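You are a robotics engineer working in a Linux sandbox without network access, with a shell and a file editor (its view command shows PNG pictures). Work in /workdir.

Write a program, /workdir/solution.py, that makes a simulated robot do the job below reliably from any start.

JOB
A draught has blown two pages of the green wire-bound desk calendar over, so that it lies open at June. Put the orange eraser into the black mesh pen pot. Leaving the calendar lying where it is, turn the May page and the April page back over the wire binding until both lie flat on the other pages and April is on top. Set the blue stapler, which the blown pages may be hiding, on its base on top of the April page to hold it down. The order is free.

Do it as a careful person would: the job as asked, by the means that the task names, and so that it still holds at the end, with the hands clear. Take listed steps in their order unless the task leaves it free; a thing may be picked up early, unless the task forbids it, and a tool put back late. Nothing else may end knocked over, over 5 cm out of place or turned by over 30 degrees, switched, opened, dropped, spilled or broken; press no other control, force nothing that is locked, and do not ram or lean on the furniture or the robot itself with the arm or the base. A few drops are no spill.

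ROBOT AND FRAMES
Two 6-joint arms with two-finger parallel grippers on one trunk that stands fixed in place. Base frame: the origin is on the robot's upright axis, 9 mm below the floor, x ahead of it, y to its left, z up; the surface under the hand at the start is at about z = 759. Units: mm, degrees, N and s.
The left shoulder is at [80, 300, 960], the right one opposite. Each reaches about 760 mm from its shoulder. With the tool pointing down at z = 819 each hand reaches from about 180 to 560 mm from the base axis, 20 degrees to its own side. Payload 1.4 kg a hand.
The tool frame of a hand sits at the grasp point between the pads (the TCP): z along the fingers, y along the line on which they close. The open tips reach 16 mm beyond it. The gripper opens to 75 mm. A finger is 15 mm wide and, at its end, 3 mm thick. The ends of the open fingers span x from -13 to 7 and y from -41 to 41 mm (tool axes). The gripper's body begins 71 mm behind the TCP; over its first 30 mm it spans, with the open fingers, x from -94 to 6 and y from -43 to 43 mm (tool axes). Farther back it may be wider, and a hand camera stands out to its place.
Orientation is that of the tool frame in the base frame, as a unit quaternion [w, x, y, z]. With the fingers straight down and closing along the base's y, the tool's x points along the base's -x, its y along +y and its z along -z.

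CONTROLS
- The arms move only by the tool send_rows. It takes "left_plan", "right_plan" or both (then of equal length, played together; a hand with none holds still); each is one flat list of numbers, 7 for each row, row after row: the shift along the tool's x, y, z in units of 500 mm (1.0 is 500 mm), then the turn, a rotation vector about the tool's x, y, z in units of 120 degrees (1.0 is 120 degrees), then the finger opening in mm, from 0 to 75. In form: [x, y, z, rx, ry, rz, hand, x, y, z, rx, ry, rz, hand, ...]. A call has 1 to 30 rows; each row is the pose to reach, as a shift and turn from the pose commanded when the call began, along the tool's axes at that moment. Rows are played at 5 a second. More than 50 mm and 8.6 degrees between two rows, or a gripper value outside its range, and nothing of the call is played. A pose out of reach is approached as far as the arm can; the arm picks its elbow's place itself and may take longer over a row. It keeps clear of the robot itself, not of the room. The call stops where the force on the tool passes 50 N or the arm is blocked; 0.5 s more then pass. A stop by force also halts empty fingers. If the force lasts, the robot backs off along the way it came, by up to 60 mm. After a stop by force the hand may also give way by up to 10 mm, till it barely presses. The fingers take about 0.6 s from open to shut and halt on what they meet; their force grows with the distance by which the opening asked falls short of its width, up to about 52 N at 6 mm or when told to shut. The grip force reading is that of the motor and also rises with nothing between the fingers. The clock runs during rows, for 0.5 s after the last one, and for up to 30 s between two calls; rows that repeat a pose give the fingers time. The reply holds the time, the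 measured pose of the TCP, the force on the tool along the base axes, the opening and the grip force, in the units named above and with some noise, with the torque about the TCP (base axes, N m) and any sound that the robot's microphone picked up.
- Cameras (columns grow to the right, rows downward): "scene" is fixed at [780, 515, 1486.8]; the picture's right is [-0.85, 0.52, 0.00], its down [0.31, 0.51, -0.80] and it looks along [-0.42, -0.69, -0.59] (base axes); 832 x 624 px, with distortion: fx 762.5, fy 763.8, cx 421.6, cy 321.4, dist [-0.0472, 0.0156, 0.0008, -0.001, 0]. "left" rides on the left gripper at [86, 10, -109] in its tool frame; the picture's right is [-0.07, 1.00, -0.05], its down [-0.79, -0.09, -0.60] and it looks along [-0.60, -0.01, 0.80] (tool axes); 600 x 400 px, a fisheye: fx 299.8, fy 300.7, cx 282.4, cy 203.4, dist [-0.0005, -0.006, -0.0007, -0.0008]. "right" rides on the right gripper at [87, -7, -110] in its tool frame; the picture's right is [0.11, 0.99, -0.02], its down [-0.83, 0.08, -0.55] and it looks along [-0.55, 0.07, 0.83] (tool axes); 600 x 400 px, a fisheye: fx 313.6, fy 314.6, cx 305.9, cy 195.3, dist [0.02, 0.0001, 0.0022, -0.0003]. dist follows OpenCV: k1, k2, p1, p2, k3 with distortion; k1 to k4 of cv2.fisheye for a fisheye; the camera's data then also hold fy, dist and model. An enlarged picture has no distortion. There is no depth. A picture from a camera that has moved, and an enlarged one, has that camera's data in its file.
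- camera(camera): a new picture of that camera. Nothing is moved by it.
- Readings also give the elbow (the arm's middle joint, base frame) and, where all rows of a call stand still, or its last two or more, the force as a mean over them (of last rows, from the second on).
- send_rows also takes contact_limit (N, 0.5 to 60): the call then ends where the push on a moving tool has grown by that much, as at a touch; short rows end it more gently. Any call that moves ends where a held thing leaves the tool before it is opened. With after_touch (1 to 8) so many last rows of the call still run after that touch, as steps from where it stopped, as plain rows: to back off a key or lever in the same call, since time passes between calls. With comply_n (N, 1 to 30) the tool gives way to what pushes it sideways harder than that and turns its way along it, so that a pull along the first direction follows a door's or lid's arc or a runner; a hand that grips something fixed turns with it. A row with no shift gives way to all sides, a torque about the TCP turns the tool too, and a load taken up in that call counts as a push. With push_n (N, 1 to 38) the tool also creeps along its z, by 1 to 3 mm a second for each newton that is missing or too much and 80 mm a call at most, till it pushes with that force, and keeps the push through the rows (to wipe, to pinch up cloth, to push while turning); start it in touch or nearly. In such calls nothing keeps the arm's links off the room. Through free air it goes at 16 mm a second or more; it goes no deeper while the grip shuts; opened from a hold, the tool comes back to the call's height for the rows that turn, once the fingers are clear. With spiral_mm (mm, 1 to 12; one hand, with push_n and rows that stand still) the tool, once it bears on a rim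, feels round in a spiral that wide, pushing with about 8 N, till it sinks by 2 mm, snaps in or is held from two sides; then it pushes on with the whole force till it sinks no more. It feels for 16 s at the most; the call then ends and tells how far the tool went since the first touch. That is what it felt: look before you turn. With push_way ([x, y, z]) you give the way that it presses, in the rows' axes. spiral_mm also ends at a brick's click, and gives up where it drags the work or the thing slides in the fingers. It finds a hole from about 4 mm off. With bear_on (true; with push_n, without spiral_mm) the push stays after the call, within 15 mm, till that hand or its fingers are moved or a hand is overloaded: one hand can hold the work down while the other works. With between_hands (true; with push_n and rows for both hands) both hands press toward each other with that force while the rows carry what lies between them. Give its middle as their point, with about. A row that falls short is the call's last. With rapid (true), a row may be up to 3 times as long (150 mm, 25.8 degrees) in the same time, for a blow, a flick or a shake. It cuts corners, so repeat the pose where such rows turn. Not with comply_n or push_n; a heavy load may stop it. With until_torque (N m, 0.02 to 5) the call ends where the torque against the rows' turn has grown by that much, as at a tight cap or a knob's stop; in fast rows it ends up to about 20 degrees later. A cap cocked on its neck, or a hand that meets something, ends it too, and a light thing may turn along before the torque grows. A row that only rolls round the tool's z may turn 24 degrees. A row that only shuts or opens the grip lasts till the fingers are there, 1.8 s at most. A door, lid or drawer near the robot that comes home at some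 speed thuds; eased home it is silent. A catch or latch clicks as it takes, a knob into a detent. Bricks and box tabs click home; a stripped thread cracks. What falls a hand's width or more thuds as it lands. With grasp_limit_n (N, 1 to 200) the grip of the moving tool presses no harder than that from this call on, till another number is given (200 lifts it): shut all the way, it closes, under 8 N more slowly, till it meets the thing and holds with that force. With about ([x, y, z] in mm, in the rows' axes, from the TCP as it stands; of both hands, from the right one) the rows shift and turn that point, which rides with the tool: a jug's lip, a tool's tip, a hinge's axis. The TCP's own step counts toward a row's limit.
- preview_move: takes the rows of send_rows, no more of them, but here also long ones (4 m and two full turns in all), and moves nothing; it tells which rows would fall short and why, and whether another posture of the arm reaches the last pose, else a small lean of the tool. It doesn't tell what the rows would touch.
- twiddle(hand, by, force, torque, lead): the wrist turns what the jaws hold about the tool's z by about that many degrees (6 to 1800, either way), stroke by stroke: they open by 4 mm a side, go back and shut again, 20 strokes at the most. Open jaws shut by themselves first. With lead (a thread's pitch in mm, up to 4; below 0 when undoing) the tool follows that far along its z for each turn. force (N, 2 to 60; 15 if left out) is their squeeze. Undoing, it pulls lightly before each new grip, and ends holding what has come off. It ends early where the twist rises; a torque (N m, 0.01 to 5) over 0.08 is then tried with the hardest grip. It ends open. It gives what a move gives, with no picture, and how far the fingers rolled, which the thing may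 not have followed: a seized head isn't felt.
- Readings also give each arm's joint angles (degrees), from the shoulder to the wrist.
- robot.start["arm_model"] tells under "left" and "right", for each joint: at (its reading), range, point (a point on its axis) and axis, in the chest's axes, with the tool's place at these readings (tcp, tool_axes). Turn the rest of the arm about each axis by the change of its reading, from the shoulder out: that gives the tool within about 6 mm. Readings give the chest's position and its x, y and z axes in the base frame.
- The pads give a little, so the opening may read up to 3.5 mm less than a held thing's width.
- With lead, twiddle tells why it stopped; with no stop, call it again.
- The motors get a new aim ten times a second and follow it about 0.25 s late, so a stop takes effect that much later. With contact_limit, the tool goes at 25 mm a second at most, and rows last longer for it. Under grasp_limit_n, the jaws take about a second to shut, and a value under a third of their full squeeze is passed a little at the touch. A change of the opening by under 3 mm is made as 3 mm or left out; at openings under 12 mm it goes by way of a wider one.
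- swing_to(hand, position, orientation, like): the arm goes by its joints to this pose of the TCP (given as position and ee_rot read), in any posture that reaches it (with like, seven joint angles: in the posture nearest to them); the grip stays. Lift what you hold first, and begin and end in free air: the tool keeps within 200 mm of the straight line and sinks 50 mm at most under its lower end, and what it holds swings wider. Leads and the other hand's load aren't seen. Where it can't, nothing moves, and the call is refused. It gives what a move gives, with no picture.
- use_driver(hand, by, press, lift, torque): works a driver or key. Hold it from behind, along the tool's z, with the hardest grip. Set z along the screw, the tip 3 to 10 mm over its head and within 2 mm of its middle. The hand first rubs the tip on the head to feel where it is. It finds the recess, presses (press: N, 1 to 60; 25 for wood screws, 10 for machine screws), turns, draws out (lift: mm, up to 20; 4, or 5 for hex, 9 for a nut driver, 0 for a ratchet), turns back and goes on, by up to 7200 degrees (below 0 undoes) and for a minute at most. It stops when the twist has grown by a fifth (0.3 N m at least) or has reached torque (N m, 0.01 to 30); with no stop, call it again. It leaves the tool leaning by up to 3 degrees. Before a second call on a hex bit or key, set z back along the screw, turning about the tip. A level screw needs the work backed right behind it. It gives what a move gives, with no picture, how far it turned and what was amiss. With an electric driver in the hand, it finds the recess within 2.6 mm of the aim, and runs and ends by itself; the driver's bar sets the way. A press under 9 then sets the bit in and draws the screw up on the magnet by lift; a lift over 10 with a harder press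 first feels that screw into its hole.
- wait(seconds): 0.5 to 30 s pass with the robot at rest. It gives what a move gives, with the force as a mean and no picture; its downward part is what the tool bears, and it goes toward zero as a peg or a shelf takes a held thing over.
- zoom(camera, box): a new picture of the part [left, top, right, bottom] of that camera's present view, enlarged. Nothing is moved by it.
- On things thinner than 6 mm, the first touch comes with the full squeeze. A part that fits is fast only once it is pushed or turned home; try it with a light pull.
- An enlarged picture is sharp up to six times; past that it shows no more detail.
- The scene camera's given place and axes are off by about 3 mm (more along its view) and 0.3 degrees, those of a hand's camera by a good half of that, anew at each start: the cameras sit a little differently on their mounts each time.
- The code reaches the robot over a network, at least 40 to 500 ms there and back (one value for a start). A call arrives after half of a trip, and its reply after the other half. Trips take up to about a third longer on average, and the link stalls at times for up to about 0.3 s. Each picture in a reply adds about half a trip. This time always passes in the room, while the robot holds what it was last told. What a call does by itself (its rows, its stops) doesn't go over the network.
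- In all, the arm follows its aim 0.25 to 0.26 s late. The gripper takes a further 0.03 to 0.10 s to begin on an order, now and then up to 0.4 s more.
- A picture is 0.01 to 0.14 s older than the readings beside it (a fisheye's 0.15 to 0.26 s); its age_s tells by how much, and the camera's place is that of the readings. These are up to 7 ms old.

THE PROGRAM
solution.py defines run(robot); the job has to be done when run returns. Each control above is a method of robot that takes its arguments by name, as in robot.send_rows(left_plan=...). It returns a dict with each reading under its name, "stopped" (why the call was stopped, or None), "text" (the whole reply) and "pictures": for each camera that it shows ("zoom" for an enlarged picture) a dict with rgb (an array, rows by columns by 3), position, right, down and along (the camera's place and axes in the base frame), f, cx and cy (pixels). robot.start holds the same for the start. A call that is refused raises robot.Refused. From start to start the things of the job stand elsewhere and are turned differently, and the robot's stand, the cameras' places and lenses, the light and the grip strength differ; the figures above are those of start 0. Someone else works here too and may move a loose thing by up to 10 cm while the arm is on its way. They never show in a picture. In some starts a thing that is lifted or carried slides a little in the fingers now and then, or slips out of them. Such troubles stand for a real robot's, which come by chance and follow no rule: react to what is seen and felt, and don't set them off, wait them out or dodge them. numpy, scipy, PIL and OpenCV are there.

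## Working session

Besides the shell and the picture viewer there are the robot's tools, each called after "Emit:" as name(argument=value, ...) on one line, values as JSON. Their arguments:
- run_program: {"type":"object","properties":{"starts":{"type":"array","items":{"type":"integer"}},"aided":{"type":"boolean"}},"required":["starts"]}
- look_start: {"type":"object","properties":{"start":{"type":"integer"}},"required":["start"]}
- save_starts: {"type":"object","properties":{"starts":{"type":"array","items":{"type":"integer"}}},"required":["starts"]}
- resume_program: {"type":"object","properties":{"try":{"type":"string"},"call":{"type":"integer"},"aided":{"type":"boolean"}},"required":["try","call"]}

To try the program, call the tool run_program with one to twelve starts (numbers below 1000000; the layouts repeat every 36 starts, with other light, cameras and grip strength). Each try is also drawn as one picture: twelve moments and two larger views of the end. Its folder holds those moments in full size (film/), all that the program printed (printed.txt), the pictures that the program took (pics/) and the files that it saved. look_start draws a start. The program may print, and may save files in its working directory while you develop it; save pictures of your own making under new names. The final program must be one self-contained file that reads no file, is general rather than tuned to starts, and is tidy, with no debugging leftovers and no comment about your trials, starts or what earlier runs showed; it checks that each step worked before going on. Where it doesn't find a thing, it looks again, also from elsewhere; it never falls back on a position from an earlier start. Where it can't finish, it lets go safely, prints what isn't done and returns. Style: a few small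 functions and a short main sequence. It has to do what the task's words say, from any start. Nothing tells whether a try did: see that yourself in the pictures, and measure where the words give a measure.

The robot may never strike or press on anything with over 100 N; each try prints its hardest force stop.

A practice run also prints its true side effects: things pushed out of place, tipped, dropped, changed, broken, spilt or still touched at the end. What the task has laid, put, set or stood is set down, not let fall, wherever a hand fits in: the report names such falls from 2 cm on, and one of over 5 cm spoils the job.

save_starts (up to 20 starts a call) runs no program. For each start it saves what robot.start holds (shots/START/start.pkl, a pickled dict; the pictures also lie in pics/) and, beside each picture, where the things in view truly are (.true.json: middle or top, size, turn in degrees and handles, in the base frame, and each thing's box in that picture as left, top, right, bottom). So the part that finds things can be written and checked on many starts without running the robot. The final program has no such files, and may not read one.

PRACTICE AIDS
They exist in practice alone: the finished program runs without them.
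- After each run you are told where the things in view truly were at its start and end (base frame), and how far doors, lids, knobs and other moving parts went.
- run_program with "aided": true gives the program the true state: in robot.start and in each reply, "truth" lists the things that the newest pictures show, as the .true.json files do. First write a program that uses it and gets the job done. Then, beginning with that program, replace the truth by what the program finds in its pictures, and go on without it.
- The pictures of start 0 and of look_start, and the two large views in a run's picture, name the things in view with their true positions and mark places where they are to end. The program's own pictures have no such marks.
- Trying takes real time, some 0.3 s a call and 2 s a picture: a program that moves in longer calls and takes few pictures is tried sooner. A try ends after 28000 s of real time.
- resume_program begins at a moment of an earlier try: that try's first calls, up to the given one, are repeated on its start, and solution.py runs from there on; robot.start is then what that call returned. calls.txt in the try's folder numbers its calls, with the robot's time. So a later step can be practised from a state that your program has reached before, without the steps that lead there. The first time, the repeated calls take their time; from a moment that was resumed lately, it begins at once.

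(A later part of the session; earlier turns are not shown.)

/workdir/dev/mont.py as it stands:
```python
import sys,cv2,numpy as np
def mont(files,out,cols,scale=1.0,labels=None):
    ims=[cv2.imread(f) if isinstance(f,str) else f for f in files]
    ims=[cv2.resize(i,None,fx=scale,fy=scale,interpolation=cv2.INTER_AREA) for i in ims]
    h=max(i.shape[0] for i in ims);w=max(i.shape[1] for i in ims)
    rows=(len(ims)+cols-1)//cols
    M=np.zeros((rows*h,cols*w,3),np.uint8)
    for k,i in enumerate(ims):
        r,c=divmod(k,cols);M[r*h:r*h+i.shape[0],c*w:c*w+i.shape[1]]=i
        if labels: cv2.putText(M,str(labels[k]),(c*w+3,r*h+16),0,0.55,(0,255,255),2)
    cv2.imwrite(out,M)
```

```bash
cd /workdir; cat dev/p2_calendar.py dev/p3_things.py
```

```text
# ---------------------------------------------------------------- finding the calendar

HALF_WIDTH, PAGE_LENGTH, STAND_LENGTH = 108.7, 139, 170.5
BINDING_HEIGHT, PAGE_TOP = 6, 3.5  # binding's axis over the desk, top page over that axis

# The print of a month: bands of one tone each, from an upper edge to the foot of the page.
# An edge gives x at evenly spaced places across the page.
PRINTS = {
    "June": [((0.15, -0.05, 0.25), [-1, -1]),
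             ((-0.4, -0.08, 0.25), [17, 19, 19, 16, 26, 21, 29, 32]),
             ((-0.35, 0, -0.12), [30, 40, 46, 39, 45, 44, 50, 60]),
             ((-0.5, 0.35, 0.2), [64, 66, 68, 64, 64])],
    "April": [((0.2, -0.07, 0.18), [-1, -1]),
              ((-0.5, 0.1, -0.2), [41, 43, 45, 44, 40, 28, 18, 9]),
              ((-0.65, 0.1, -0.05), [68, 68])],
}


def drawn_calendar(month, points):
    """Tones of the calendar, open at this month, at points of its own frame."""
    x, y = points[..., 0], points[..., 1]
    tones = np.zeros(points.shape, np.float32)
    for tone, edge in PRINTS[month]:
        tones[x > np.interp(y, np.linspace(-HALF_WIDTH, HALF_WIDTH, len(edge)), edge)] = tone
    tones[(x > 101) | (x > 86.5) & ((y > 0) | (y < -101))] = 0.15, 0, 0.03
    tones[x > 128] = -0.1, 0.07, 0.05
    tones[x > PAGE_LENGTH] = -0.55, 0.12, 0.07
    tones[(x < 7) & (abs(y) < 102) & (abs(y % 9.43 - 4.7) < 2)] = -0.8, 0, 0
    tones[(x < -1) | (x > STAND_LENGTH) | (abs(y) > HALF_WIDTH)] = 0
    return tones


def blurred(image, width):
    return cv2.GaussianBlur(image, (0, 0), width).reshape(image.shape)


def pattern(tones, weight, width):
    """Detail of about this width, freed from shading, glare and local contrast."""
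    def mean(image, span):
        return blurred(image * weight, span) / (blurred(weight, span) + 1e-3)

    detail = mean(tones, width) - mean(tones, 4 * width)
    power = mean((detail ** 2).sum(2, keepdims=True), 5 * width)
    return weight * detail / np.sqrt(power + 0.03 ** 2)


def likeness(first, second):
    return float((first * second).sum() / np.sqrt((first ** 2).sum() * (second ** 2).sum() + 1e-9))


def spot_calendar(view, month, height):
    """The most likely pose of the calendar anywhere on the desk, to within a centimetre."""
    points = grid(range(-2, 190, 4), range(-124, 125, 4), PAGE_TOP)
    model = pattern(drawn_calendar(month, points), np.ones_like(points[..., :1], np.float32), 1.5)
    desk = grid(range(-320, 400, 4), range(-420, 420, 4), PAGE_TOP)
    found = []
    for yaw in range(-40, 41, 4):
        frame = pose([480, 0, height], turn(yaw * Z))
        world = apply(frame, desk)
        seen = pattern(view.sample(view.tones, world), np.float32(view.sees(world))[..., None], 1.5)
        _, score, _, (column, row) = cv2.minMaxLoc(cv2.matchTemplate(seen, model, cv2.TM_CCORR))
        found.append((score, frame @ pose(desk[row, column] - points[0, 0])))
    return max(found, key=lambda entry: entry[0])[1]


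def fit_calendar(view, month, guess, may_tilt):
    """Refine a pose of the calendar; also returns how well the picture bears it out (0 to 1)."""
    xs = np.arange(1, 183, 1.5)
    heights = np.interp(xs, [0, PAGE_LENGTH, PAGE_LENGTH + 8], [PAGE_TOP + 1, PAGE_TOP - 1, 0])
    points = grid(xs, np.arange(-120, 121, 1.5), heights[:, None])
    drawn = np.mean([drawn_calendar(month, points + step)
                     for step in box([-0.5, 0, 0.5], [-0.5, 0, 0.5], [0])], 0)

    def varied(change):
        rotation = turn([*change[4:], change[3]] if may_tilt else change[3] * Z)
        return guess @ pose(85 * X + change[:3], rotation) @ pose(-85 * X)

    def misfit(change):
        tones = view.sample(view.tones, apply(varied(change), points))
        return (pattern(tones, weight, width) - model)[::stride, ::stride].ravel()

    def slopes(change):
        base = misfit(change)
        return np.transpose([(misfit(change + step) - base) / 0.2 for step in 0.2 * np.eye(len(change))])

    for width, stride in ((4, 3), (2, 2), (1, 1)):
        weight = np.float32(view.sees(apply(guess, points)))[..., None]
        model = pattern(drawn, weight, width)
        fit = least_squares(misfit, np.zeros(6 if may_tilt else 4), slopes, loss="soft_l1",
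                            f_scale=0.4, x_scale=3, ftol=1e-3, max_nfev=15)
        guess = varied(fit.x)
    return guess, likeness(fit.fun + model.ravel(), model.ravel()) * min(1, weight.mean() / 0.5)


def page_frame(calendar, angle):
    return calendar @ pose(rotation=turn(-angle * Y))


def raised_page_angle(views, calendar):
    """The angle at which the three free edges of a blown page best meet edges in the pictures."""
    corners = np.array([[25, -1, 0], [PAGE_LENGTH - 1, -1, 0], [PAGE_LENGTH - 1, 1, 0], [25, 1, 0]])
    angles = np.arange(100, 185, 0.25)
    corners = np.array([apply(page_frame(calendar, angle), corners * [1, HALF_WIDTH, 1]) for angle in angles])
    points = np.linspace(corners[:, :-1], corners[:, 1:], 60, axis=2)
    tangents = np.diff(corners, axis=1)[:, :, None]
    scores = np.zeros(len(angles))
    for view in views:
        sides = [view.beside(points, tangents, distance) for distance in (-2.5, 2.5)]
        steps = view.sample(view.tones, sides[0]) - view.sample(view.tones, sides[1])
        steps = np.tanh(steps / 0.15) * (view.sees(sides[0]) & view.sees(sides[1]))[..., None]
        scores += length(steps.reshape(len(angles), 9, 20, 3).mean(2)).mean(1)
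    return angles[blurred(scores, 2).argmax()], scores.max() / len(views)


# ---------------------------------------------------------------- finding the loose things

# A thing's frame stands on the middle of its footprint, x along its length.
Thing = namedtuple("Thing", "frame size score")
Shape = namedtuple("Shape", "size coloured")  # the whole size, and the corners of the coloured part

POT_SIZE = np.array([81, 81, 99])
ERASER_SHAPES = [Shape((62, 22, 12), box([-30, 8.5], [-11, 11], [0, 12])),
                 Shape((62, 12, 22), box([-30, 8.5], [-6, 6], [0, 22]))]
STAPLER_ARM = np.vstack([box([-69], [-14, 14], [25, 36]), box([-58], [-17.5, 17.5], [24, 38]),
                         box([-50], [-10, 10], [45]), box([20], [-9, 9], [55.5]),
                         box([52], [-17, 17], [39, 50]), box([68], [-10, 10], [42, 53])])
STAPLER_SHAPES = [Shape((150, 38, 56), STAPLER_ARM)]


def pot_scores(view, places, floor):
    """How well pots at these (x, y, scale) show a thin dark rim above a dark foot."""
    angles = np.linspace(0, 2 * np.pi, 40, endpoint=False)
    ring = np.c_[np.cos(angles), np.sin(angles), 0 * angles]
    feet = np.c_[places[:, :2], np.full(len(places), floor)][:, None]
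    scales = places[:, 2, None, None]
    light = np.where(view.clear > 0, view.tones[..., 0], np.float32(np.nan))
    rim = feet + scales * (ring * (POT_SIZE[0] / 2 - 1) + (POT_SIZE[2] - 2.5) * Z)
    flanks = [view.sample(light, view.beside(rim, np.cross(Z, ring), d)) for d in (-5, 5)]
    ridge = np.minimum(*flanks) - view.sample(light, rim)
    far_side = np.sum((feet - view.place[:3, 3]) * ring, -1, keepdims=True) > -POT_SIZE[0] / 2
    inner, outer = [view.sample(light, feet + ring * (scales * POT_SIZE[0] / 2 + d) + 8 * far_side * Z)
                    for d in (-4, 4)]
    return (2 * np.tanh(np.nan_to_num(ridge) / 0.4).clip(0).mean(1)
            + np.tanh(np.nan_to_num(outer - inner) / 0.5).clip(0).mean(1)) / 3


def find_pot(view, near, floor, reach=160):
    def best(places):
        scores = pot_scores(view, places, floor)
        return places[scores.argmax()], scores.max()

    span = np.arange(-reach, reach + 1, 3)
    place, score = max((best(box(near[0] + span, near[1] + span, [scale]))
                        for scale in (0.92, 0.96, 1, 1.04, 1.08)), key=lambda entry: entry[1])
    for step in (1, 0.5):
        span = np.arange(-4, 5) * step
        place, score = best(place + box(span, span, span / 100))
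    return Thing(pose([*place[:2], floor]), POT_SIZE * place[2], score)


def orange(view):
    red, green, blue = view.colours
    return (red - blue > 0.3 * np.maximum(red, 0.9)) & (abs((red - green) / (red - blue + 1e-6) - 0.62) < 0.22)


def deep_blue(view):
    light, _, blue = np.moveaxis(view.tones, 2, 0)
    return (blue > 0.3) & (blue - light > 0.45) & (view.colours[2] - view.colours[0] > 0.08)


def coverage(outline, pixels):
    """How far each pixel lies inside a convex outline, as a share from 0 to 1."""
    corners = outline[:, 0]
    normals = (np.roll(corners, -1, 0) - corners)[:, ::-1] * [-1, 1]
    normals /= length(normals)[:, None] + 1e-9
    return np.clip((pixels @ normals.T - (normals * corners).sum(1)).min(1) / 2 + 0.5, 0, 1)


def fit_shape(view, blob, shape, floor_at):
    """Lay a shape on the desk so that its coloured part covers a blob; None if the sizes disagree."""
    moments = cv2.moments(blob)
    centre = np.array([moments["m10"], moments["m01"]]) / moments["m00"]
    middle = (shape.coloured.min(0) + shape.coloured.max(0)) / 2
    floor = floor_at(view.point_at(centre, floor_at(np.zeros(3)) + middle[2] + 5))
    spot = view.point_at(centre, floor + middle[2])

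    def frame(x, y, yaw, growth):
        return pose(spot + [x, y, -middle[2]], turn(yaw * Z)) @ pose(-middle * [1, 1, 0])

    def outline(place):
        return view.outline(apply(frame(*place), shape.coloured * (1 + place[3] / 100)))

    def mismatch(place):
        drawn = coverage(outline(place), pixels)
        return abs(drawn - seen).sum() / np.maximum(drawn, seen).sum() + (place[3] / 50) ** 2

    if not (0.4 < moments["m00"] / (cv2.contourArea(outline((0, 0, 45, 0))) + 1) < 2.5 and length(spot[:2]) < 950):
        return None
    span = np.linspace(-0.9, 0.9, 60) * np.ptp(blob, axis=0).max()
    pixels = np.float32(grid(span, span, 0) @ turn(25 * Z))[..., :2] + np.float32(centre)
    pixels = pixels[cv2.remap(view.clear, pixels, None, cv2.INTER_NEAREST) > 0]
    seen = coverage(np.float32(blob), pixels)
    starts = [min(([0, 0, yaw, 0] for yaw in range(0, 360, 15)), key=mismatch)]
    starts.append(np.add(starts[0], [0, 0, 180, 0]))
    fits = [minimize(mismatch, start, method="Nelder-Mead", options={
        "initial_simplex": start + 5 * np.eye(5, 4), "xatol": 0.2, "fatol": 0.002}) for start in starts]
    fit = min(fits, key=lambda entry: entry.fun)
    return Thing(frame(*fit.x), np.multiply(shape.size, 1 + fit.x[3] / 100), 1 - fit.fun)


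def blobs(mask):
    mask = cv2.morphologyEx(np.uint8(mask), cv2.MORPH_CLOSE, np.ones((3, 3)))
    mask = cv2.morphologyEx(mask, cv2.MORPH_OPEN, np.ones((3, 3)))
    contours = cv2.findContours(mask, cv2.RETR_EXTERNAL, cv2.CHAIN_APPROX_SIMPLE)[0]
    rim = np.float32([[0.5, 0], [0, 0.5], [-0.5, 0], [0, -0.5]])
    return [cv2.convexHull((np.float32(contour) + rim).reshape(-1, 2))
            for contour in contours if cv2.contourArea(contour) > 40]


def find_thing(view, colour, shapes, floor_at):
    fits = [fit_shape(view, blob, shape, floor_at)
            for blob in blobs(colour(view) & (view.clear > 0)) for shape in shapes]
    return max((fit for fit in fits if fit and fit.score > 0.6), key=lambda fit: fit.score, default=None)
```

```bash
cd /workdir; cat solution.py; cat dev/lib.py
```

```text
import numpy as np, cv2, pickle
from scipy.spatial.transform import Rotation as Rot
np.set_printoptions(precision=1,suppress=True)
UP=np.array([0,0,1.])
def turn(axis,deg): return cv2.Rodrigues(np.asarray(axis,float)*np.radians(deg))[0]
def pose(p=(0,0,0),R=np.eye(3)):
    T=np.eye(4);T[:3,:3]=R;T[:3,3]=p;return T
def rotvec(R): return Rot.from_matrix(R).as_rotvec(degrees=True)
def tool(p,yaw,lean,roll=0):
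    return pose(p,turn(UP,yaw)@turn([0,1,0],-lean)@np.diag([-1.,1,-1])@turn(UP,roll))
def moved(T,d): return pose(T[:3,3]+d,T[:3,:3])
LOG=[]
def log(*a):
    with open('log.txt','a') as f: print(*a,file=f)
class Arm:
    def __init__(s,robot,h):
        s.robot=robot;s.h=h;m=robot.start['arm_model'][h];s.J=J=[0,1,3,4,5,6]
        c=np.array(robot.start['chest position'])
        s.q0=np.array(m['at'])[J];s.rng=np.array(m['range'])[J];s.pts=np.array(m['point'])[J]+c;s.ax=np.array(m['axis'])[J];s.ax/=np.linalg.norm(s.ax,axis=1)[:,None]
        s.take(robot.start);s.T0=s.T.copy();s.aim=s.T.copy();s.open=75
    def take(s,r):
        s.r=r;s.T=pose(r[s.h+'_position'],Rot.from_quat(r[s.h+'_ee_rot'],scalar_first=True).as_matrix());s.q=np.array(r[s.h+'_joint angles'])[s.J]
    def fk(s,q):
        M=np.eye(4);P=[];A=[]
        for p,a,d in zip(s.pts,s.ax,q-s.q0):
            P.append(M[:3,:3]@p+M[:3,3]);A.append(M[:3,:3]@a)
            R=turn(a,d);M=M@pose(p-R@p,R)
        return M@s.T0,np.array(P),np.array(A)
    def ik(s,T):
        q=s.q0.copy()
        for i in range(40):
            M,P,A=s.fk(q);e=np.r_[T[:3,3]-M[:3,3],np.radians(rotvec(T[:3,:3]@M[:3,:3].T))*200]
            if np.linalg.norm(e)<.3: return q
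            Jm=np.c_[np.cross(A,M[:3,3]-P),A*200].T
            d=np.degrees(np.linalg.solve(Jm.T@Jm+25*np.eye(6),Jm.T@e));q=q+d*min(1,20/abs(d).max())
        return None
    def margin(s,T):
        q=s.ik(T)
        return -99 if q is None else min((q-s.rng[:,0]).min(),(s.rng[:,1]-q).min(),(q[2]-25)/2)
    def play(s,rows,op=None,hold=0,**kw):
        if op is not None:s.open=op
        rows=rows+[rows[-1]]*hold;goal=rows[-1]
        while rows:
            ch,rows=rows[:30],rows[30:];plan=[]
            for T in ch:
                D=np.linalg.inv(s.aim)@T;plan+=[*(D[:3,3]/500),*(rotvec(D[:3,:3])/120),s.open]
            r=s.robot.send_rows(**{s.h+'_plan':[float(x) for x in plan]},**kw);s.take(r);s.aim=ch[-1];odd(r)
            if r['stopped'] or 'out of reach' in r['text']: s.aim=s.T.copy();break
        log(s.h,'t',r['t'],'goal',goal[:3,3],'err',s.T[:3,3]-goal[:3,3],'rerr',rotvec(s.T[:3,:3]@goal[:3,:3].T),'fk',s.fk(s.q)[0][:3,3]-s.T[:3,3],'q',s.q.round(),'F',r[s.h+'_wrist_force'],'op',r[s.h+'_opening'],r[s.h+'_gripper_force'],r['stopped'] or '')
        return r
    def line(s,*Ts,step=20,**kw):
        rows=[];A=s.aim
        for T in Ts:
            rv=rotvec(A[:3,:3].T@T[:3,:3]);d=T[:3,3]-A[:3,3];n=max(1,int(np.ceil(max(np.linalg.norm(d)/step,np.linalg.norm(rv)/6))))
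            rows+=[pose(A[:3,3]+d*k/n,A[:3,:3]@turn(rv,k/n)) for k in range(1,n+1)];A=T
        return s.play(rows,**kw)
    def swing(s,T,**kw):
        a,b=s.ik(s.aim),s.ik(T);log('margin',s.margin(T))
        n=int(max(np.linalg.norm(T[:3,3]-s.aim[:3,3])/30,np.linalg.norm(b-a)/6,np.linalg.norm(rotvec(T[:3,:3]@s.aim[:3,:3].T))/6))+1
        return s.play([s.fk(a+(b-a)*k/n)[0] for k in range(1,n+1)],**kw)
    def settle(s,T,tol=1.5):
        for i in range(4):
            e=T[:3,3]-s.T[:3,3]
            if np.linalg.norm(e)<tol:break
            s.line(moved(s.aim,e*.8))
        log('  settled',s.T[:3,3]-T[:3,3])
    def grip(s,op,**kw): return s.play([s.aim],op=op,**kw)
def proj(c,P):
    P=np.atleast_2d(P).astype(float);R=np.array([c['right'],c['down'],c['along']]);X=(P-c['position'])@R.T
    K=np.array([[c['f'],0,c['cx']],[0,c.get('fy',c['f']),c['cy']],[0,0,1]])
    if c.get('model')=='fisheye': return cv2.fisheye.projectPoints(X[None],np.zeros(3),np.zeros(3),K,np.array(c['dist']))[0][0]
    return cv2.projectPoints(X,np.zeros(3),np.zeros(3),K,np.array(c.get('dist',np.zeros(5))))[0][:,0]
def zoom_at(robot,c,P,r):
    u=proj(c,P)[0];w=r*c['f']/np.linalg.norm(np.array(P)-c['position']);H,W=c['rgb'].shape[:2]
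    b=[max(0,u[0]-w*4/3),max(0,u[1]-w),min(W,u[0]+w*4/3),min(H,u[1]+w)]
    return robot.zoom(camera='scene',box=[int(x) for x in b])
def tr(r,n):
    t=r['truth']; t=t['things'] if isinstance(t,dict) else t
    return next((x for x in t if x['name']==n),None)
def odd(r):
    for l in r['text'].split('\n'):
        if not l.startswith(('t:','left_','right_','chest')) and 'joints allow' not in l: log('   >',l)
def run(robot):
    sc=robot.start['pictures']['scene']
    A=Arm(robot,'right')
    ap=tr(robot.start,'may page');piv=np.array(ap['pivot']);yaw=tr(robot.start,'desk calendar')['yaw']-90
    C=pose(piv,turn(UP,yaw));W=lambda *p:C[:3,:3]@p+piv
    K=lambda *a:moved(tool(*a),[0,-8,-5])@pose(R=turn([0,1,0],4))
    A.swing(tool(A.T[:3,3]+[0,0,80],0,15))
    th=ap['now']
    er=tr(robot.start,'eraser');pot=tr(robot.start,'pen pot')
    A.swing(K(W(-10,-60,120),yaw+25,15),op=55);robot.camera(camera='right');robot.zoom(camera='right',box=[120,0,480,240])
    for i in range(2):
        G=K(np.array(er['centre'])+[-18,0,11],yaw+30,45)
        A.swing(moved(G,[0,0,60]));er=tr(robot.camera(camera='right'),'eraser');log(er)
    A.line(moved(G,[0,0,5]));A.settle(G,2);robot.camera(camera='right');zoom_at(robot,sc,W(-20,-100,20),100)
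    A.grip(0,grasp_limit_n=25);robot.camera(camera='right')
    A.line(moved(G,[0,0,150]));robot.camera(camera='right')
    top=np.r_[pot['centre'][:2],pot['foot_top_z'][1]]
    D=moved(K(top+[-15,-4,65],15,0),[0,7,0])
    A.swing(D);A.settle(D);robot.camera(camera='right')
    A.line(moved(A.aim,[0,0,-70]),step=10);r=robot.camera(camera='right');log(tr(r,'eraser'))
    A.grip(32);A.line(moved(A.aim,[0,0,80]));robot.camera(camera='right')
    def P(a,r,y=-85):
        return K(W(r*np.cos(np.radians(a)),y,r*np.sin(np.radians(a))),yaw+30,55,-65)@pose([0,0,-16])
    A.swing(moved(P(th+8,165),[0,0,80]),op=0)
    A.line(P(th+7,160));A.settle(P(th+7,160),3);robot.camera(camera='right')
    A.line(P(th+7,120),step=10);r=robot.camera(camera='right');log(tr(r,'may page'))
    A.line(*[P(a,112) for a in np.arange(th,115,-6)],step=12);r=robot.camera(camera='right');log(tr(r,'may page'))
    A.line(*[P(a,112) for a in np.arange(112,90,-6)],step=12);r=robot.camera(camera='right');log(tr(r,'april page'))
    A.line(*[P(a,112) for a in np.arange(88,65,-6)],step=12);r=zoom_at(robot,sc,W(0,-50,60),150);log(tr(r,'april page'))
    A.swing(K(W(-70,-40,150),70,20),op=75);r=robot.camera(camera='right');zoom_at(robot,sc,W(70,0,20),130)
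    if tr(r,'april page')['now']>5:return
    st=tr(r,'stapler');s=np.array(st['centre']);sy=st['yaw']%180
    A.swing(tool([380,-250,960],10,20));zoom_at(robot,sc,W(80,0,0),120);zoom_at(robot,sc,s,70)
    A.swing(K(s+[-40,0,70],sy-90,30));robot.zoom(camera='right',box=[120,0,480,240])
    G=K(s+[0,0,20],sy,40)
    A.swing(moved(G,[0,0,90]));A.settle(moved(G,[0,0,90]),3);robot.camera(camera='right')
    A.line(G);A.settle(G,3);robot.camera(camera='right')
    A.grip(0,grasp_limit_n=200)
    A.line(moved(G,[0,0,40]));robot.camera(camera='right')
    H=K(W(68,0,0)*[1,1,0]+[0,0,s[2]+20+10],yaw+70,40)
    A.swing(moved(H,[0,0,35]));r=robot.camera(camera='right');log(tr(r,'stapler'))
    for i in range(8):A.line(moved(A.aim,[0,0,-6]))
    r=robot.camera(camera='right');log(tr(r,'stapler'))
    A.grip(70);A.line(moved(A.aim,[0,0,80]));robot.camera(camera='right')
    A.swing(tool([380,-200,960],10,20));zoom_at(robot,sc,W(50,0,40),120)
import glob,pickle,json,sys,time
exec(''.join(open(f).read() for f in sorted(glob.glob('/workdir/dev/p[0-9]_*.py'))))
import u,summ
from u import load,calT,mount,mont
np.set_printoptions(precision=2,suppress=True,linewidth=200)
def start(s): return pickle.load(open(f'/workdir/shots/{s}/start.pkl','rb'))
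def thing(s,n): return next((t for t in summ.things(s) if t['name']==n),None)
def untone(t):
    L,g,b=np.moveaxis(t,-1,0);G=L+2*g/3;m=L-g/3
    return np.uint8(np.clip(170*np.exp(np.stack([m+b/2,G,m-b/2],-1))-6,0,255))
```

```bash
cd /workdir; cat dev/u.py dev/summ.py dev/show.py dev/lg.sh dev/t_cal.py dev/jo.py; ls runs/008_start3 runs/008_start3/pics; cat runs/008_start3/log.txt | cut -c1-260 | head -70
```

```text
import json,glob,sys
from base1 import *
from mont import mont
def load(f):
    c=json.load(open(f[:-4]+'.json'));c={k:(np.array(v) if isinstance(v,list) else v) for k,v in c.items()};c['rgb']=cv2.imread(f)[:,:,::-1].copy();return c
def rect(c,T,xr,yr,k):
    x,y=np.meshgrid(np.arange(xr[0],xr[1],1/k),np.arange(yr[0],yr[1],1/k),indexing='ij')
    P=np.c_[x.ravel(),y.ravel(),0*x.ravel()]@T[:3,:3].T+T[:3,3]
    u=proj(c,P).reshape(*x.shape,2).astype('f4');return cv2.remap(c['rgb'],u,None,cv2.INTER_LINEAR)
def grid(i,xr,yr,k,st=20):
    i=i[:,:,::-1].copy()
    for x in range(int(np.ceil(xr[0]/st))*st,xr[1],st): r=int((x-xr[0])*k);cv2.line(i,(0,r),(14,r),(0,0,255));cv2.putText(i,str(x),(15,r+4),0,.4,(0,0,255))
    for y in range(int(np.ceil(yr[0]/st))*st,yr[1],st): r=int((y-yr[0])*k);cv2.line(i,(r,0),(r,14),(0,0,255));cv2.putText(i,str(y),(r-10,25),0,.4,(0,0,255))
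    return i
_J=cv2.imread('/workdir/dev/june.png');_sift=cv2.SIFT_create(contrastThreshold=.02)
_m=np.zeros(_J.shape[:2],'u1');_m[60:440,36:684]=255;_m[60:290,105:200]=0
_k,_d=_sift.detectAndCompute(cv2.GaussianBlur(_J,(0,0),1),_m)
def unproj(c,u):
    K=np.array([[c['f'],0,c['cx']],[0,c.get('fy',c['f']),c['cy']],[0,0,1]]);u=np.array(u,float).reshape(-1,1,2)
    return (cv2.fisheye.undistortPoints(u,K,c['dist']) if c.get('model')=='fisheye' else cv2.undistortPoints(u,K,c.get('dist')))[:,0]
def camT(c): return pose(c['position'],Rot.from_matrix(np.array([c['right'],c['down'],c['along']]).T).as_matrix())
def withT(c,T): return {**c,'position':T[:3,3],'right':T[:3,0],'down':T[:3,1],'along':T[:3,2]}
def truecam(c,C):
    S=C@pose([0,0,4.3],turn([0,1,0],.9))
    for it in range(2):
        a=rect(c,S,(-60,230),(-170,170),2);k,d=_sift.detectAndCompute(a[:,:,::-1].copy(),None)
        if d is None or len(d)<3: return None,0
        ms=[m for m,n in cv2.BFMatcher().knnMatch(_d,d,k=2) if m.distance<.8*n.distance]
        if len(ms)<10:return None,0
        p=np.array([_k[m.queryIdx].pt for m in ms])[:,::-1]/3-[10,120];q=np.array([k[m.trainIdx].pt for m in ms])[:,::-1]/2-[60,170]
        H,inl=cv2.findHomography(p,q,cv2.RANSAC,1.2);inl=inl[:,0]>0
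        if inl.sum()<12:return None,0
        w=lambda p:np.c_[p,0*p[:,0]]@S[:3,:3].T+S[:3,3]
        I=np.linalg.inv(camT(c));ok,rv,tv=cv2.solvePnP(w(p[inl]),unproj(c,proj(c,w(q[inl]))),np.eye(3),None,cv2.Rodrigues(I[:3,:3])[0],I[:3,3].reshape(3,1).copy(),True)
        c=withT(c,np.linalg.inv(pose(tv[:,0],cv2.Rodrigues(rv)[0])))
    return c,inl.sum()
def mount(s,h):
    d=pickle.load(open(f'/workdir/shots/{s}/start.pkl','rb'))
    return np.linalg.inv(pose(d[h+'_position'],Rot.from_quat(d[h+'_ee_rot'],scalar_first=True).as_matrix()))@camT(d['pictures'][h])
def calT(s):
    import summ
    T=summ.things(s);a=next(t for t in T if 'page' in t['name']);c=next(t for t in T if t['name']=='desk calendar')
    return pose(a['pivot'],turn(UP,c['yaw']-90))
import json,sys,glob
def things(s):
    T={}
    for c in ['scene','left','right']:
        for t in json.load(open(f'/workdir/shots/{s}/pics/000_{c}.true.json'))['things']:
            k=(t['name'],tuple(t['centre']))
            T.setdefault(k,t)
    return list(T.values())
if __name__=='__main__':
  for s in range(40):
    T=things(s)
    g=lambda n:next((t for t in T if t['name']==n),None)
    a=g('april page');m=g('may page');e=g('eraser');p=g('pen pot');st=g('stapler');c=g('desk calendar');sa=g('stapler arm')
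    f=lambda t:None if t is None else (t['centre'],t['size'],t['yaw'],t['tilt'])
    a=a or m; print(s,'cal',f(c),'piv',a and (a['pivot'],a['now'],a['handles']))
    print('    er',f(e),'pot',f(p)); print('    st',f(st), sa and sa['pivot'])
    print('    ',[(t['name'],t['centre'][:2],t.get('foot_top_z',[0,0])[1]) for t in T if t['name'] not in('lid','eraser','pen pot','stapler','stapler arm','desk calendar') and 'page' not in t['name']])
import sys,glob;sys.path.insert(0,'/workdir/dev')
from mont import *
run=glob.glob(f'/workdir/runs/{sys.argv[1]}*')[0]
f=sorted(glob.glob(run+'/pics/*.png'));f=[x for x in f if '/000_' not in x]
cols=int(sys.argv[2]) if len(sys.argv)>2 else 5
if len(sys.argv)>3: f=eval('f['+sys.argv[3]+']') if ':' in sys.argv[3] else [f[int(i)] for i in sys.argv[3].split(',')]
W=int(sys.argv[4]) if len(sys.argv)>4 else 1900
def g(x):
    i=(255*(cv2.imread(x)/255.)**0.7).astype('uint8');k=min(W/cols/i.shape[1],W/cols*.75/i.shape[0]);return cv2.resize(i,None,fx=k,fy=k,interpolation=cv2.INTER_AREA)
mont([g(x) for x in f],'/workdir/dev/m1.png',cols,1,[x.split('/')[-1][:-4] for x in f])
sed 's/  */ /g; s/fk \[[^]]*\]//; s/\[ /[/g; s/\.0\b//g; s/.handles.*now/now/' /workdir/runs/$1*/log.txt | cut -c1-${2:-200}
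from lib import *
cv2.setNumThreads(1)
E=[];t=time.time()
for s in range(int(sys.argv[1]),120,2):
    v=View(start(s)['pictures']['scene']);C=calT(s)
    g=spot_calendar(v,'June',756);F,q=fit_calendar(v,'June',g,False)
    d,r=gap(C,F);E.append([*d,r[2],q])
    if length(d)>18 or q<.6 or abs(r[2])>1.5:print(s,gap(C,g)[0],d,r[2].round(1),round(q,2),v.place[:3,2])
E=np.array(E);print(np.median(E,0),E.std(0),(time.time()-t)/60)
from u import *
from scipy.optimize import least_squares
class Rb: start=pickle.load(open('../shots/3/start.pkl','rb'))
A=Arm(Rb,'right');C=calT(3);M=np.linalg.inv(mount(3,'right'));D=[]
for run,last in [('005',61),('007',40),('008',43)]:
    for f in sorted(glob.glob(f'../runs/{run}_start3/pics/*_right.png')):
        if int(f[-13:-10])>last: continue
        c=load(f);t,n=truecam(c,C)
        if n>=28: D.append((camT(c)@M,camT(t)@M,A.ik(camT(c)@M),n))
def e(a,b): return np.r_[b[:3,3]-a[:3,3],rotvec(b[:3,:3]@a[:3,:3].T)*3]
def res(x): return np.concatenate([e(A.fk(q+x[:6])[0],b) for a,b,q,n in D])
def res2(x): return np.r_[np.concatenate([e(A.fk(q+x[:6])[0]@pose(x[6:9],turn(x[9:12],1)),b) for a,b,q,n in D]),x*.1]
for f,n in[(res,6),(res2,12)]:
    r=least_squares(f,np.zeros(n));print(r.x,np.sqrt((r.fun[:6*len(D)].reshape(-1,6)**2).mean(0))/[1,1,1,3,3,3])
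for (a,b,q,n),x in zip(D,r.fun.reshape(-1,6)):print(n,q.round(),e(a,b)/[1,1,1,3,3,3],x/[1,1,1,3,3,3])
runs/008_start3:
calls.txt
film
film.png
log.txt
pics
printed.txt
solution.py

runs/008_start3/pics:
000_left.json
000_left.png
000_right.json
000_right.png
000_scene.json
000_scene.png
003_right.json
003_right.png
004_zoom.json
004_zoom.png
007_right.json
007_right.png
009_right.json
009_right.png
013_right.json
013_right.png
014_zoom.json
014_zoom.png
016_right.json
016_right.png
019_right.json
019_right.png
024_right.json
024_right.png
026_right.json
026_right.png
030_right.json
030_right.png
035_right.json
035_right.png
037_right.json
037_right.png
040_right.json
040_right.png
042_right.json
042_right.png
045_zoom.json
045_zoom.png
047_right.json
047_right.png
048_zoom.json
048_zoom.png
051_zoom.json
051_zoom.png
052_zoom.json
052_zoom.png
055_zoom.json
055_zoom.png
058_right.json
058_right.png
061_right.json
061_right.png
065_right.json
065_right.png
067_right.json
067_right.png
078_right.json
078_right.png
081_right.json
081_right.png
084_zoom.json
084_zoom.png
margin 29.671173345980094
right t 1.5 goal [ 393.4 -299.5  964.2] err [ 1.   0.2 -1.5] rerr [-0.1  0.2  0.1] fk [0.2 0.2 0.3] q [ 0. 10. 97. 58. 90.  0.] F [1.2, -0.3, -0.9] op 75.0 0.0 
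margin 26.018142530295343
right t 4.3 goal [397.9 -29.4 873. ] err [-4.6 -2.5  0.1] rerr [0.2 0.2 0.4] fk [ 0.1 -0.4 -0.1] q [38. 37. 79. 54. 93. 16.] F [-6.7, -5.5, -0.8] op 55.0 0.2 
margin 45.07553633950779
right t 8.3 goal [440. -42. 834.] err [-2.7  2.6 -3. ] rerr [-0.1  1.   0.3] fk [-0.3  0.3  0.2] q [ 36.  26. 115.  -1.  95.   7.] F [5.4, 4.9, -1.6] op 55.0 0.1 
{'name': 'eraser', 'centre': [458.0, -34.0, 768.0], 'size': [63.0, 22.0, 12.0], 'yaw': -3.0, 'tilt': 1, 'foot_top_z': [761.0, 774.0]}
margin 45.07553633950779
right t 9.7 goal [440. -42. 834.] err [-3.   2.1 -3.4] rerr [-0.   1.   0.1] fk [ 0.3 -0.   0.3] q [ 36.  26. 115.  -1.  95.   7.] F [4.2, 2.6, -1.1] op 55.0 0.0 
{'name': 'eraser', 'centre': [458.0, -34.0, 768.0], 'size': [63.0, 22.0, 12.0], 'yaw': -3.0, 'tilt': 1, 'foot_top_z': [761.0, 774.0]}
right t 11.5 goal [440. -42. 779.] err [-0.2  2.6  6.5] rerr [ 0.6 -0.   0.1] fk [-0.  -0.2 -0.2] q [ 36.  33. 118. -12.  95.   7.] F [-0.8, -0.1, 3.1] op 55.0 0.0 
right t 12.5 goal [440.2 -44.1 769.8] err [-0.8  2.4  5.6] rerr [ 0.5 -0.1  0.1] fk [ 0.1 -0.2  0.1] q [ 36.  35. 118. -14.  95.   7.] F [-0.3, 0.3, 1.6] op 55.0 0.0 
  settled [-0.6  0.3  1.4]
right t 16.2 goal [440.2 -44.1 769.8] err [-0.4  2.5  5.6] rerr [ 0.5 -0.3  0.3] fk [-0.2 -0.4 -0.5] q [ 36.  35. 119. -14.  95.   6.] F [-1.6, -1.2, 1.8] op 21.5 21.7 
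right t 18.9 goal [440. -42. 924.] err [-2.9 -1.2 -8.7] rerr [-0.6  1.1  0.4] fk [ 0.1 -0.3  0.4] q [ 36.  17. 106.  18.  95.   6.] F [0.0, -2.0, -3.5] op 21.5 22.0 
margin 15.163030186799645
right t 22.5 goal [ 395. -187.  912.] err [-1.1  0.9  1.6] rerr [-0.  -0.3  0.1] fk [0.2 0.3 0.2] q [18. 32. 78. 73. 90.  3.] F [-4.8, -0.2, -1.1] op 21.5 21.1 
right t 23.5 goal [ 395.9 -187.7  910.7] err [-1.3  0.4  2.8] rerr [-0.  -0.3  0.1] fk [-0.1  0.2  0.3] q [18. 32. 78. 73. 90.  3.] F [-3.7, 0.0, -0.1] op 21.5 20.6 
right t 24.4 goal [ 396.2 -187.5  909.5] err [-1.6  0.3  3.8] rerr [-0.  -0.3  0.1] fk [-0.1  0.1  0.5] q [18. 32. 78. 73. 90.  3.] F [-2.6, -0.3, -0.7] op 21.5 20.8 
  settled [-0.4 -0.2  1.3]
right t 27.0 goal [ 396.2 -187.5  839.5] err [1.3 1.8 4.3] rerr [-0.1 -0.7  0.2] fk [ 0.1 -0.1  0.1] q [18. 37. 88. 59. 90.  3.] F [-1.7, -1.3, 2.2] op 21.5 20.8 
{'name': 'eraser', 'centre': [412.0, -178.0, 805.0], 'size': [63.0, 22.0, 12.0], 'yaw': 14.0, 'tilt': 37, 'foot_top_z': [781.0, 829.0]}
right t 28.6 goal [ 396.2 -187.5  839.5] err [1.7 1.1 3.4] rerr [-0.1 -0.7  0.1] fk [-0.   0.1 -0.1] q [18. 37. 88. 59. 90.  3.] F [0.8, 1.4, 0.9] op 32.5 0.1 
right t 30.2 goal [ 396.2 -187.5  919.5] err [-1.  -0.7 -5.8] rerr [-0.5  0.7  0.1] fk [0.3 0.4 0.1] q [18. 34. 77. 74. 90.  3.] F [-0.1, 0.0, -1.8] op 32.5 0.0 
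margin 32.002132425356734
right t 35.7 goal [249.  -52.2 919.6] err [ 0.1 -0.5 -1.3] rerr [0.1 0.6 0. ] fk [ 0.2  0.1 -0. ] q [ 76.  -8. 143.   6. 130. -29.] F [1.8, 2.8, -0.4] op 0.0 31.8 
right t 37.5 goal [254.7 -52.5 839.6] err [-0.8  3.4  3.6] rerr [ 0.6 -0.2 -0.2] fk [ 0.  -0.   0.2] q [ 75.   9. 151. -20. 130. -30.] F [-2.3, -0.7, 4.3] op 0.0 31.9 
right t 38.5 goal [255.3 -55.1 836.8] err [0.1 2.7 3.9] rerr [ 0.4 -0.4 -0.3] fk [ 0.  -0.4 -0.1] q [ 75.   9. 152. -21. 130. -30.] F [-1.5, 1.2, 3.2] op 0.0 32.7 
  settled [0.7 0.1 1.1]
right t 40.5 goal [289.7 -54.3 820.4] err [0.9 1.4 3.3] rerr [ 0.4 -0.3 -0.3] fk [0.1 0.1 0.2] q [ 67.  16. 151. -31. 125. -37.] F [-1.7, 0.2, 1.8] op 0.0 32.0 
{'name': 'may page', 'centre': [355.0, 41.0, 798.0], 'handles': [[311.0, 130.0, 835.0]], 'moves': 'turns', 'axis': [-0.05, -1.0, 0.0], 'pivot': [411.0, 38.0, 758.0], 'now': 144.2, 'shut_open': [0.0, 335.0]}
right t 42.9 goal [338.4 -56.8 859.3] err [ 0.2 -2.3 -5.8] rerr [-0.3  0.2 -0.2] fk [-0.   0.   0.2] q [ 57.  11. 146. -24. 117. -45.] F [0.0, 0.2, -2.5] op 0.0 31.5 
{'name': 'may page', 'centre': [374.0, 40.0, 815.0], 'handles': [[346.0, 128.0, 868.0]], 'moves': 'turns', 'axis': [-0.05, -1.0, 0.0], 'pivot': [411.0, 38.0, 758.0], 'now': 122.5, 'shut_open': [0.0, 335.0]}
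right t 45.1 goal [386.9 -59.4 874.3] err [-0.3  0.4  2. ] rerr [ 0.4 -0.4 -0.3] fk [0.  0.2 0.1] q [ 50.  12. 139. -21. 112. -50.] F [-2.8, -2.1, -0.1] op 0.0 32.0 
{'name': 'april page', 'centre': [401.0, 39.0, 826.0], 'handles': [[399.0, 126.0, 887.0]], 'moves': 'turns', 'axis': [-0.05, -1.0, 0.0], 'pivot': [411.0, 38.0, 758.0], 'now': 97.0, 'shut_open': [0.0, 335.0]}
right t 47.1 goal [432.9 -61.8 867.8] err [-3.5 -2.3 -1.8] rerr [-0.2  0.3 -0.3] fk [-0.1 -0.6 -0.5] q [ 43.  18. 133. -22. 107. -55.] F [-4.3, -1.8, 2.0] op 0.0 32.6 
{'name': 'april page', 'centre': [480.0, 35.0, 762.0], 'handles': [[545.0, 119.0, 761.0]], 'moves': 'turns', 'axis': [-0.05, -1.0, 0.0], 'pivot': [411.0, 38.0, 758.0], 'now': 0.3, 'shut_open': [0.0, 335.0]}
margin 32.11954175388751
right t 51.5 goal [339.   -6.4 903. ] err [ 1.6 -2.7  1.1] rerr [-0.3 -0.5  0.2] fk [-0.5 -0.2 -0. ] q [ 46.  26.  90.  50.  84. -23.] F [-5.0, -4.6, -1.5] op 75.0 0.0 
margin 36.9236875482758
right t 55.3 goal [ 380. -250.  960.] err [2.8 2.  0.1] rerr [ 0.2 -0.1  0.6] fk [-0.4  0.4 -0.3] q [  9.   3. 106.  51.  89.  -1.] F [3.6, 1.5, 1.5] op 75.0 0.0 
margin 37.74691467614486
right t 60.4 goal [280.  30. 833.] err [-0.3 -1.6  1.4] rerr [0.2 0.6 0.3] fk [-0.  -0.3 -0.1] q [ 61.  30. 101.  42. 114.  73.] F [-1.7, -4.5, 0.1] op 75.0 0.2 
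margin 44.14731127730442
right t 65.5 goal [320.  30. 873.] err [-0.6 -1.1 -1.9] rerr [-0.6  0.5 -0.3] fk [-0.2  0.   0.2] q [ 48.  18. 113.  17.  74. -23.] F [-1.3, -0.8, -1.3] op 75.0 0.1 
  settled [-0.6 -1.1 -1.9]
right t 67.7 goal [320.  30. 783.] err [1.  2.5 5.1] rerr [ 0.2 -0.4 -0.1] fk [-0.1 -0.1 -0.5] q [ 48.  29. 120.  -2.  74. -23.] F [1.2, 0.4, 2.2] op 75.0 0.1 
right t 68.7 goal [319.2  28.  778.9] err [0.5 2.4 5.2] rerr [ 0.1 -0.3 -0.1] fk [0.2 0.2 0.3] q [ 48.  30. 121.  -3.  74. -23.] F [0.7, 0.7, 2.6] op 75.0 0.1 
  settled [-0.3  0.4  1.1]
right t 71.0 goal [319.2  28.  778.9] err [1.1 3.  5.6] rerr [ 0.2 -0.5 -0.1] fk [-0.1 -0.  -0. ] q [ 48.  30. 121.  -4.  74. -23.] F [0.8, 0.7, 2.5] op 34.0 57.3 
right t 72.3 goal [320.  30. 823.] err [ -6.1  -7.7 -11.8] rerr [-1.7  1.4 -0.1] fk [ 0.1 -0.   0. ] q [ 48.  25. 119.   6.  74. -24.] F [-0.5, 0.3, -4.9] op 34.0 56.9 
margin 28.160537421493743
right t 75.2 goal [478.9  26.4 828. ] err [-7.3 -6.3 -5.4] rerr [-1.   1.1 -0.2] fk [-0.5 -0.3 -0.6] q [ 34.  44.  83.  22.  72. -27.] F [-6.8, -4.0, -1.5] op 34.0 56.8 
{'name': 'stapler', 'centre': [469.0, 28.0, 805.0], 'size': [145.0, 37.0, 31.0], 'yaw': -112.0, 'tilt': 4, 'foot_top_z': [785.0, 824.0]}
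right t 76.7 goal [478.9  26.4 822. ] err [-7.9 -6.9 -3.9] rerr [-1.2  1.2 -0.4] fk [-0.2  0.1 -0.1] q [ 34.  45.  83.  22.  72. -27.] F [0.1, 0.0, 0.5] op 34.0 57.2 
right t 77.6 goal [478.9  26.4 816. ] err [-7.9 -6.4 -5.1] rerr [-1.4  1.5 -0.4] fk [-0.4 -0.5 -0.8] q [ 34.  46.  83.  22.  72. -27.] F [-3.9, -1.6, -0.1] op 34.0 56.7 
right t 78.6 goal [478.9  26.4 810. ] err [-5.6 -4.4 -1.2] rerr [-0.9  1.  -0.3] fk [-0.2  0.3 -0.4] q [ 34.  46.  83.  20.  72. -27.] F [-2.9, -2.5, 0.3] op 34.0 57.5 
right t 79.7 goal [478.9  26.4 804. ] err [-4.9 -4.1 -1.4] rerr [-0.9  1.  -0.4] fk [ 0.2 -0.3  0.3] q [ 34.  47.  84.  20.  72. -27.] F [0.4, -0.3, -0.4] op 34.0 57.0 
right t 80.7 goal [478.9  26.4 798. ] err [-4.5 -3.4  1.2] rerr [-0.9  0.9 -0.4] fk [-0.1  0.1 -0.2] q [ 34.  47.  84.  19.  72. -27.] F [-0.7, 0.6, 2.7] op 34.0 56.8 
right t 81.6 goal [478.9  26.4 792. ] err [-3.8 -3.1  5.8] rerr [-0.7  0.7 -0.3] fk [ 0.2 -0.6 -0.1] q [ 34.  47.  84.  18.  72. -27.] F [-1.1, -0.3, 3.3] op 34.0 56.6 
right t 82.6 goal [478.9  26.4 786. ] err [-1.3 -0.3  8.8] rerr [-0.1  0.1 -0.3] fk [-0.2 -0.1 -0.2] q [ 34.  48.  84.  17.  72. -27.] F [-3.1, -2.9, 3.1] op 34.0 57.0 
right t 83.6 goal [478.9  26.4 780. ] err [ 2.5  2.7 14.1] rerr [ 0.8 -0.8 -0.2] fk [-0.3  0.2  0.4] q [ 34.  48.  84.  15.  72. -27.] F [-0.4, -0.1, 4.6] op 34.0 57.0 
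{'name': 'stapler', 'centre': [479.0, 35.0, 778.0], 'size': [145.0, 37.0, 31.0], 'yaw': -113.0, 'tilt': 3, 'foot_top_z': [761.0, 795.0]}
right t 85.5 goal [478.9  26.4 780. ] err [ 1.8  2.8 10.9] rerr [ 0.6 -0.6 -0.2] fk [-0.2 -0.3 -0.6] q [ 34.  49.  84.  15.  72. -27.] F [-2.0, -1.7, 2.9] op 70.0 0.1 
right t 87.1 goal [478.9  26.4 860. ] err [-2.  -1.4 -9.3] rerr [-0.3  0.8 -0.2] fk [-0.5  0.3 -0.1] q [ 34.  43.  79.  28.  71. -27.] F [-0.1, 0.0, -2.4] op 70.0 0.0 
margin 36.57119151085323
right t 90.8 goal [ 380. -200.  960.] err [ 1.7  4.3 -3.1] rerr [0.1 0.  0.6] fk [-0.1 -0.3 -0. ] q [ 18.   6. 104.  51.  92.   7.] F [-1.6, -0.6, -1.6] op 70.0 0.0 
```

```bash
cd /workdir; python3 dev/show.py 008 5 2>&1 | tail -2; cat shots/3/pics/000_scene.true.json 2>/dev/null | head -c 3000; ls shots/3 shots/3/*
```

```text
{"time_s": 0.0, "things": [{"name": "eraser", "centre": [458.0, -34.0, 768.0], "size": [63.0, 22.0, 12.0], "yaw": -3.0, "tilt": 1, "foot_top_z": [761.0, 774.0], "box": [433, 265, 460, 315]}, {"name": "pen pot", "centre": [410.0, -182.0, 802.0], "size": [82.0, 82.0, 100.0], "yaw": -93.0, "tilt": 0, "foot_top_z": [752.0, 852.0], "box": [520, 291, 601, 376]}, {"name": "april page", "centre": [355.0, 41.0, 798.0], "handles": [[310.0, 130.0, 835.0]], "moves": "turns", "axis": [-0.05, -1.0, 0.0], "pivot": [411.0, 38.0, 758.0], "now": 144.2, "shut_open": [0.0, 335.0], "box": [272, 301, 458, 403]}, {"name": "may page", "centre": [356.0, 41.0, 798.0], "handles": [[311.0, 130.0, 835.0]], "moves": "turns", "axis": [-0.05, -1.0, 0.0], "pivot": [411.0, 38.0, 758.0], "now": 144.2, "shut_open": [0.0, 335.0], "box": [273, 300, 468, 403]}, {"name": "stapler", "centre": [320.0, 38.0, 768.0], "size": [145.0, 37.0, 31.0], "yaw": -104.0, "tilt": 0, "foot_top_z": [752.0, 783.0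], "box": [322, 374, 428, 416]}, {"name": "desk calendar", "centre": [494.0, 34.0, 757.0], "size": [218.0, 177.0, 12.0], "yaw": 87.0, "tilt": 1, "foot_top_z": [749.0, 764.0], "box": [309, 186, 493, 336]}, {"name": "hole punch lever", "centre": [459.0, -411.0, 806.0], "handles": [[437.0, -400.0, 819.0]], "moves": "turns", "axis": [-0.46, -0.89, 0.0], "pivot": [491.0, -428.0, 784.0], "now": -0.0, "shut_open": [0.0, 16.0], "box": [736, 345, 753, 362]}, {"name": "hole punch", "centre": [467.0, -415.0, 770.0], "size": [107.0, 98.0, 35.0], "yaw": -117.0, "tilt": 0, "foot_top_z": [752.0, 788.0], "box": [680, 335, 757, 384]}, {"name": "stapler arm", "centre": [320.0, 37.0, 792.0], "handles": [[329.0, 75.0, 806.0]], "moves": "turns", "axis": [-0.97, 0.24, 0.0], "pivot": [306.0, -17.0, 775.0], "now": -0.0, "shut_open": [0.0, 9.0], "box": [348, 380, 424, 411]}, {"name": "june page", "centre": [480.0, 35.0, 761.0], "handles": [[545.0, 119.0, 761.0]], "moves": "turns", "axis": [-0.05, -1.0, 0.0], "pivot": [411.0, 38.0, 758.0], "now": 0.2, "shut_open": [0.0, 335.0], "box": [307, 206, 488, 333]}, {"name": "july page", "centre": [480.0, 35.0, 761.0], "handles": [[545.0, 119.0, 760.0]], "moves": "turns", "axis": [-0.05, -1.0, 0.0], "pivot": [411.0, 38.0, 758.0], "now": 0.2, "shut_open": [0.0, 335.0]}, {"name": "august page", "centre": [480.0, 35.0, 761.0], "handles": [[545.0, 119.0, 760.0]], "moves": "turns", "axis": [-0.05, -1.0, 0.0], "pivot": [411.0, 38.0, 758.0], "now": 0.1, "shut_open": [0.0, 335.0]}, {"name": "september page", "centre": [480.0, 35.0, 760.0], "handles": [[545.0, 119.0, 759.0]], "moves": "turns", "axis": [-0.05, -1.0, 0.0], "pivot": [411.0, 38.0, 758.0], "now": 0.1, "shut_open": [0.0, 335.0]}, {"name": "october page", "centre": [480.0, 35.0, 760.0], "handles": [[545.0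, 119.0, 759.0]], "moves": "turns", "axis": [-0.05, -1.0, 0.0], "pivot": [411.0, 38.0, 758.0], "now": 0.1, "shut_open": [0.0, 335.0]}, {"name": "november page", "centre": [480.0, 35.0, 760.0], "handles": [[545.0, 119.0, 759.0]], shots/3/start.pkl

shots/3:
pics
start.pkl

shots/3/pics:
000_left.json
000_left.png
000_left.true.json
000_right.json
000_right.png
000_right.true.json
000_scene.json
000_scene.png
000_scene.true.json
```

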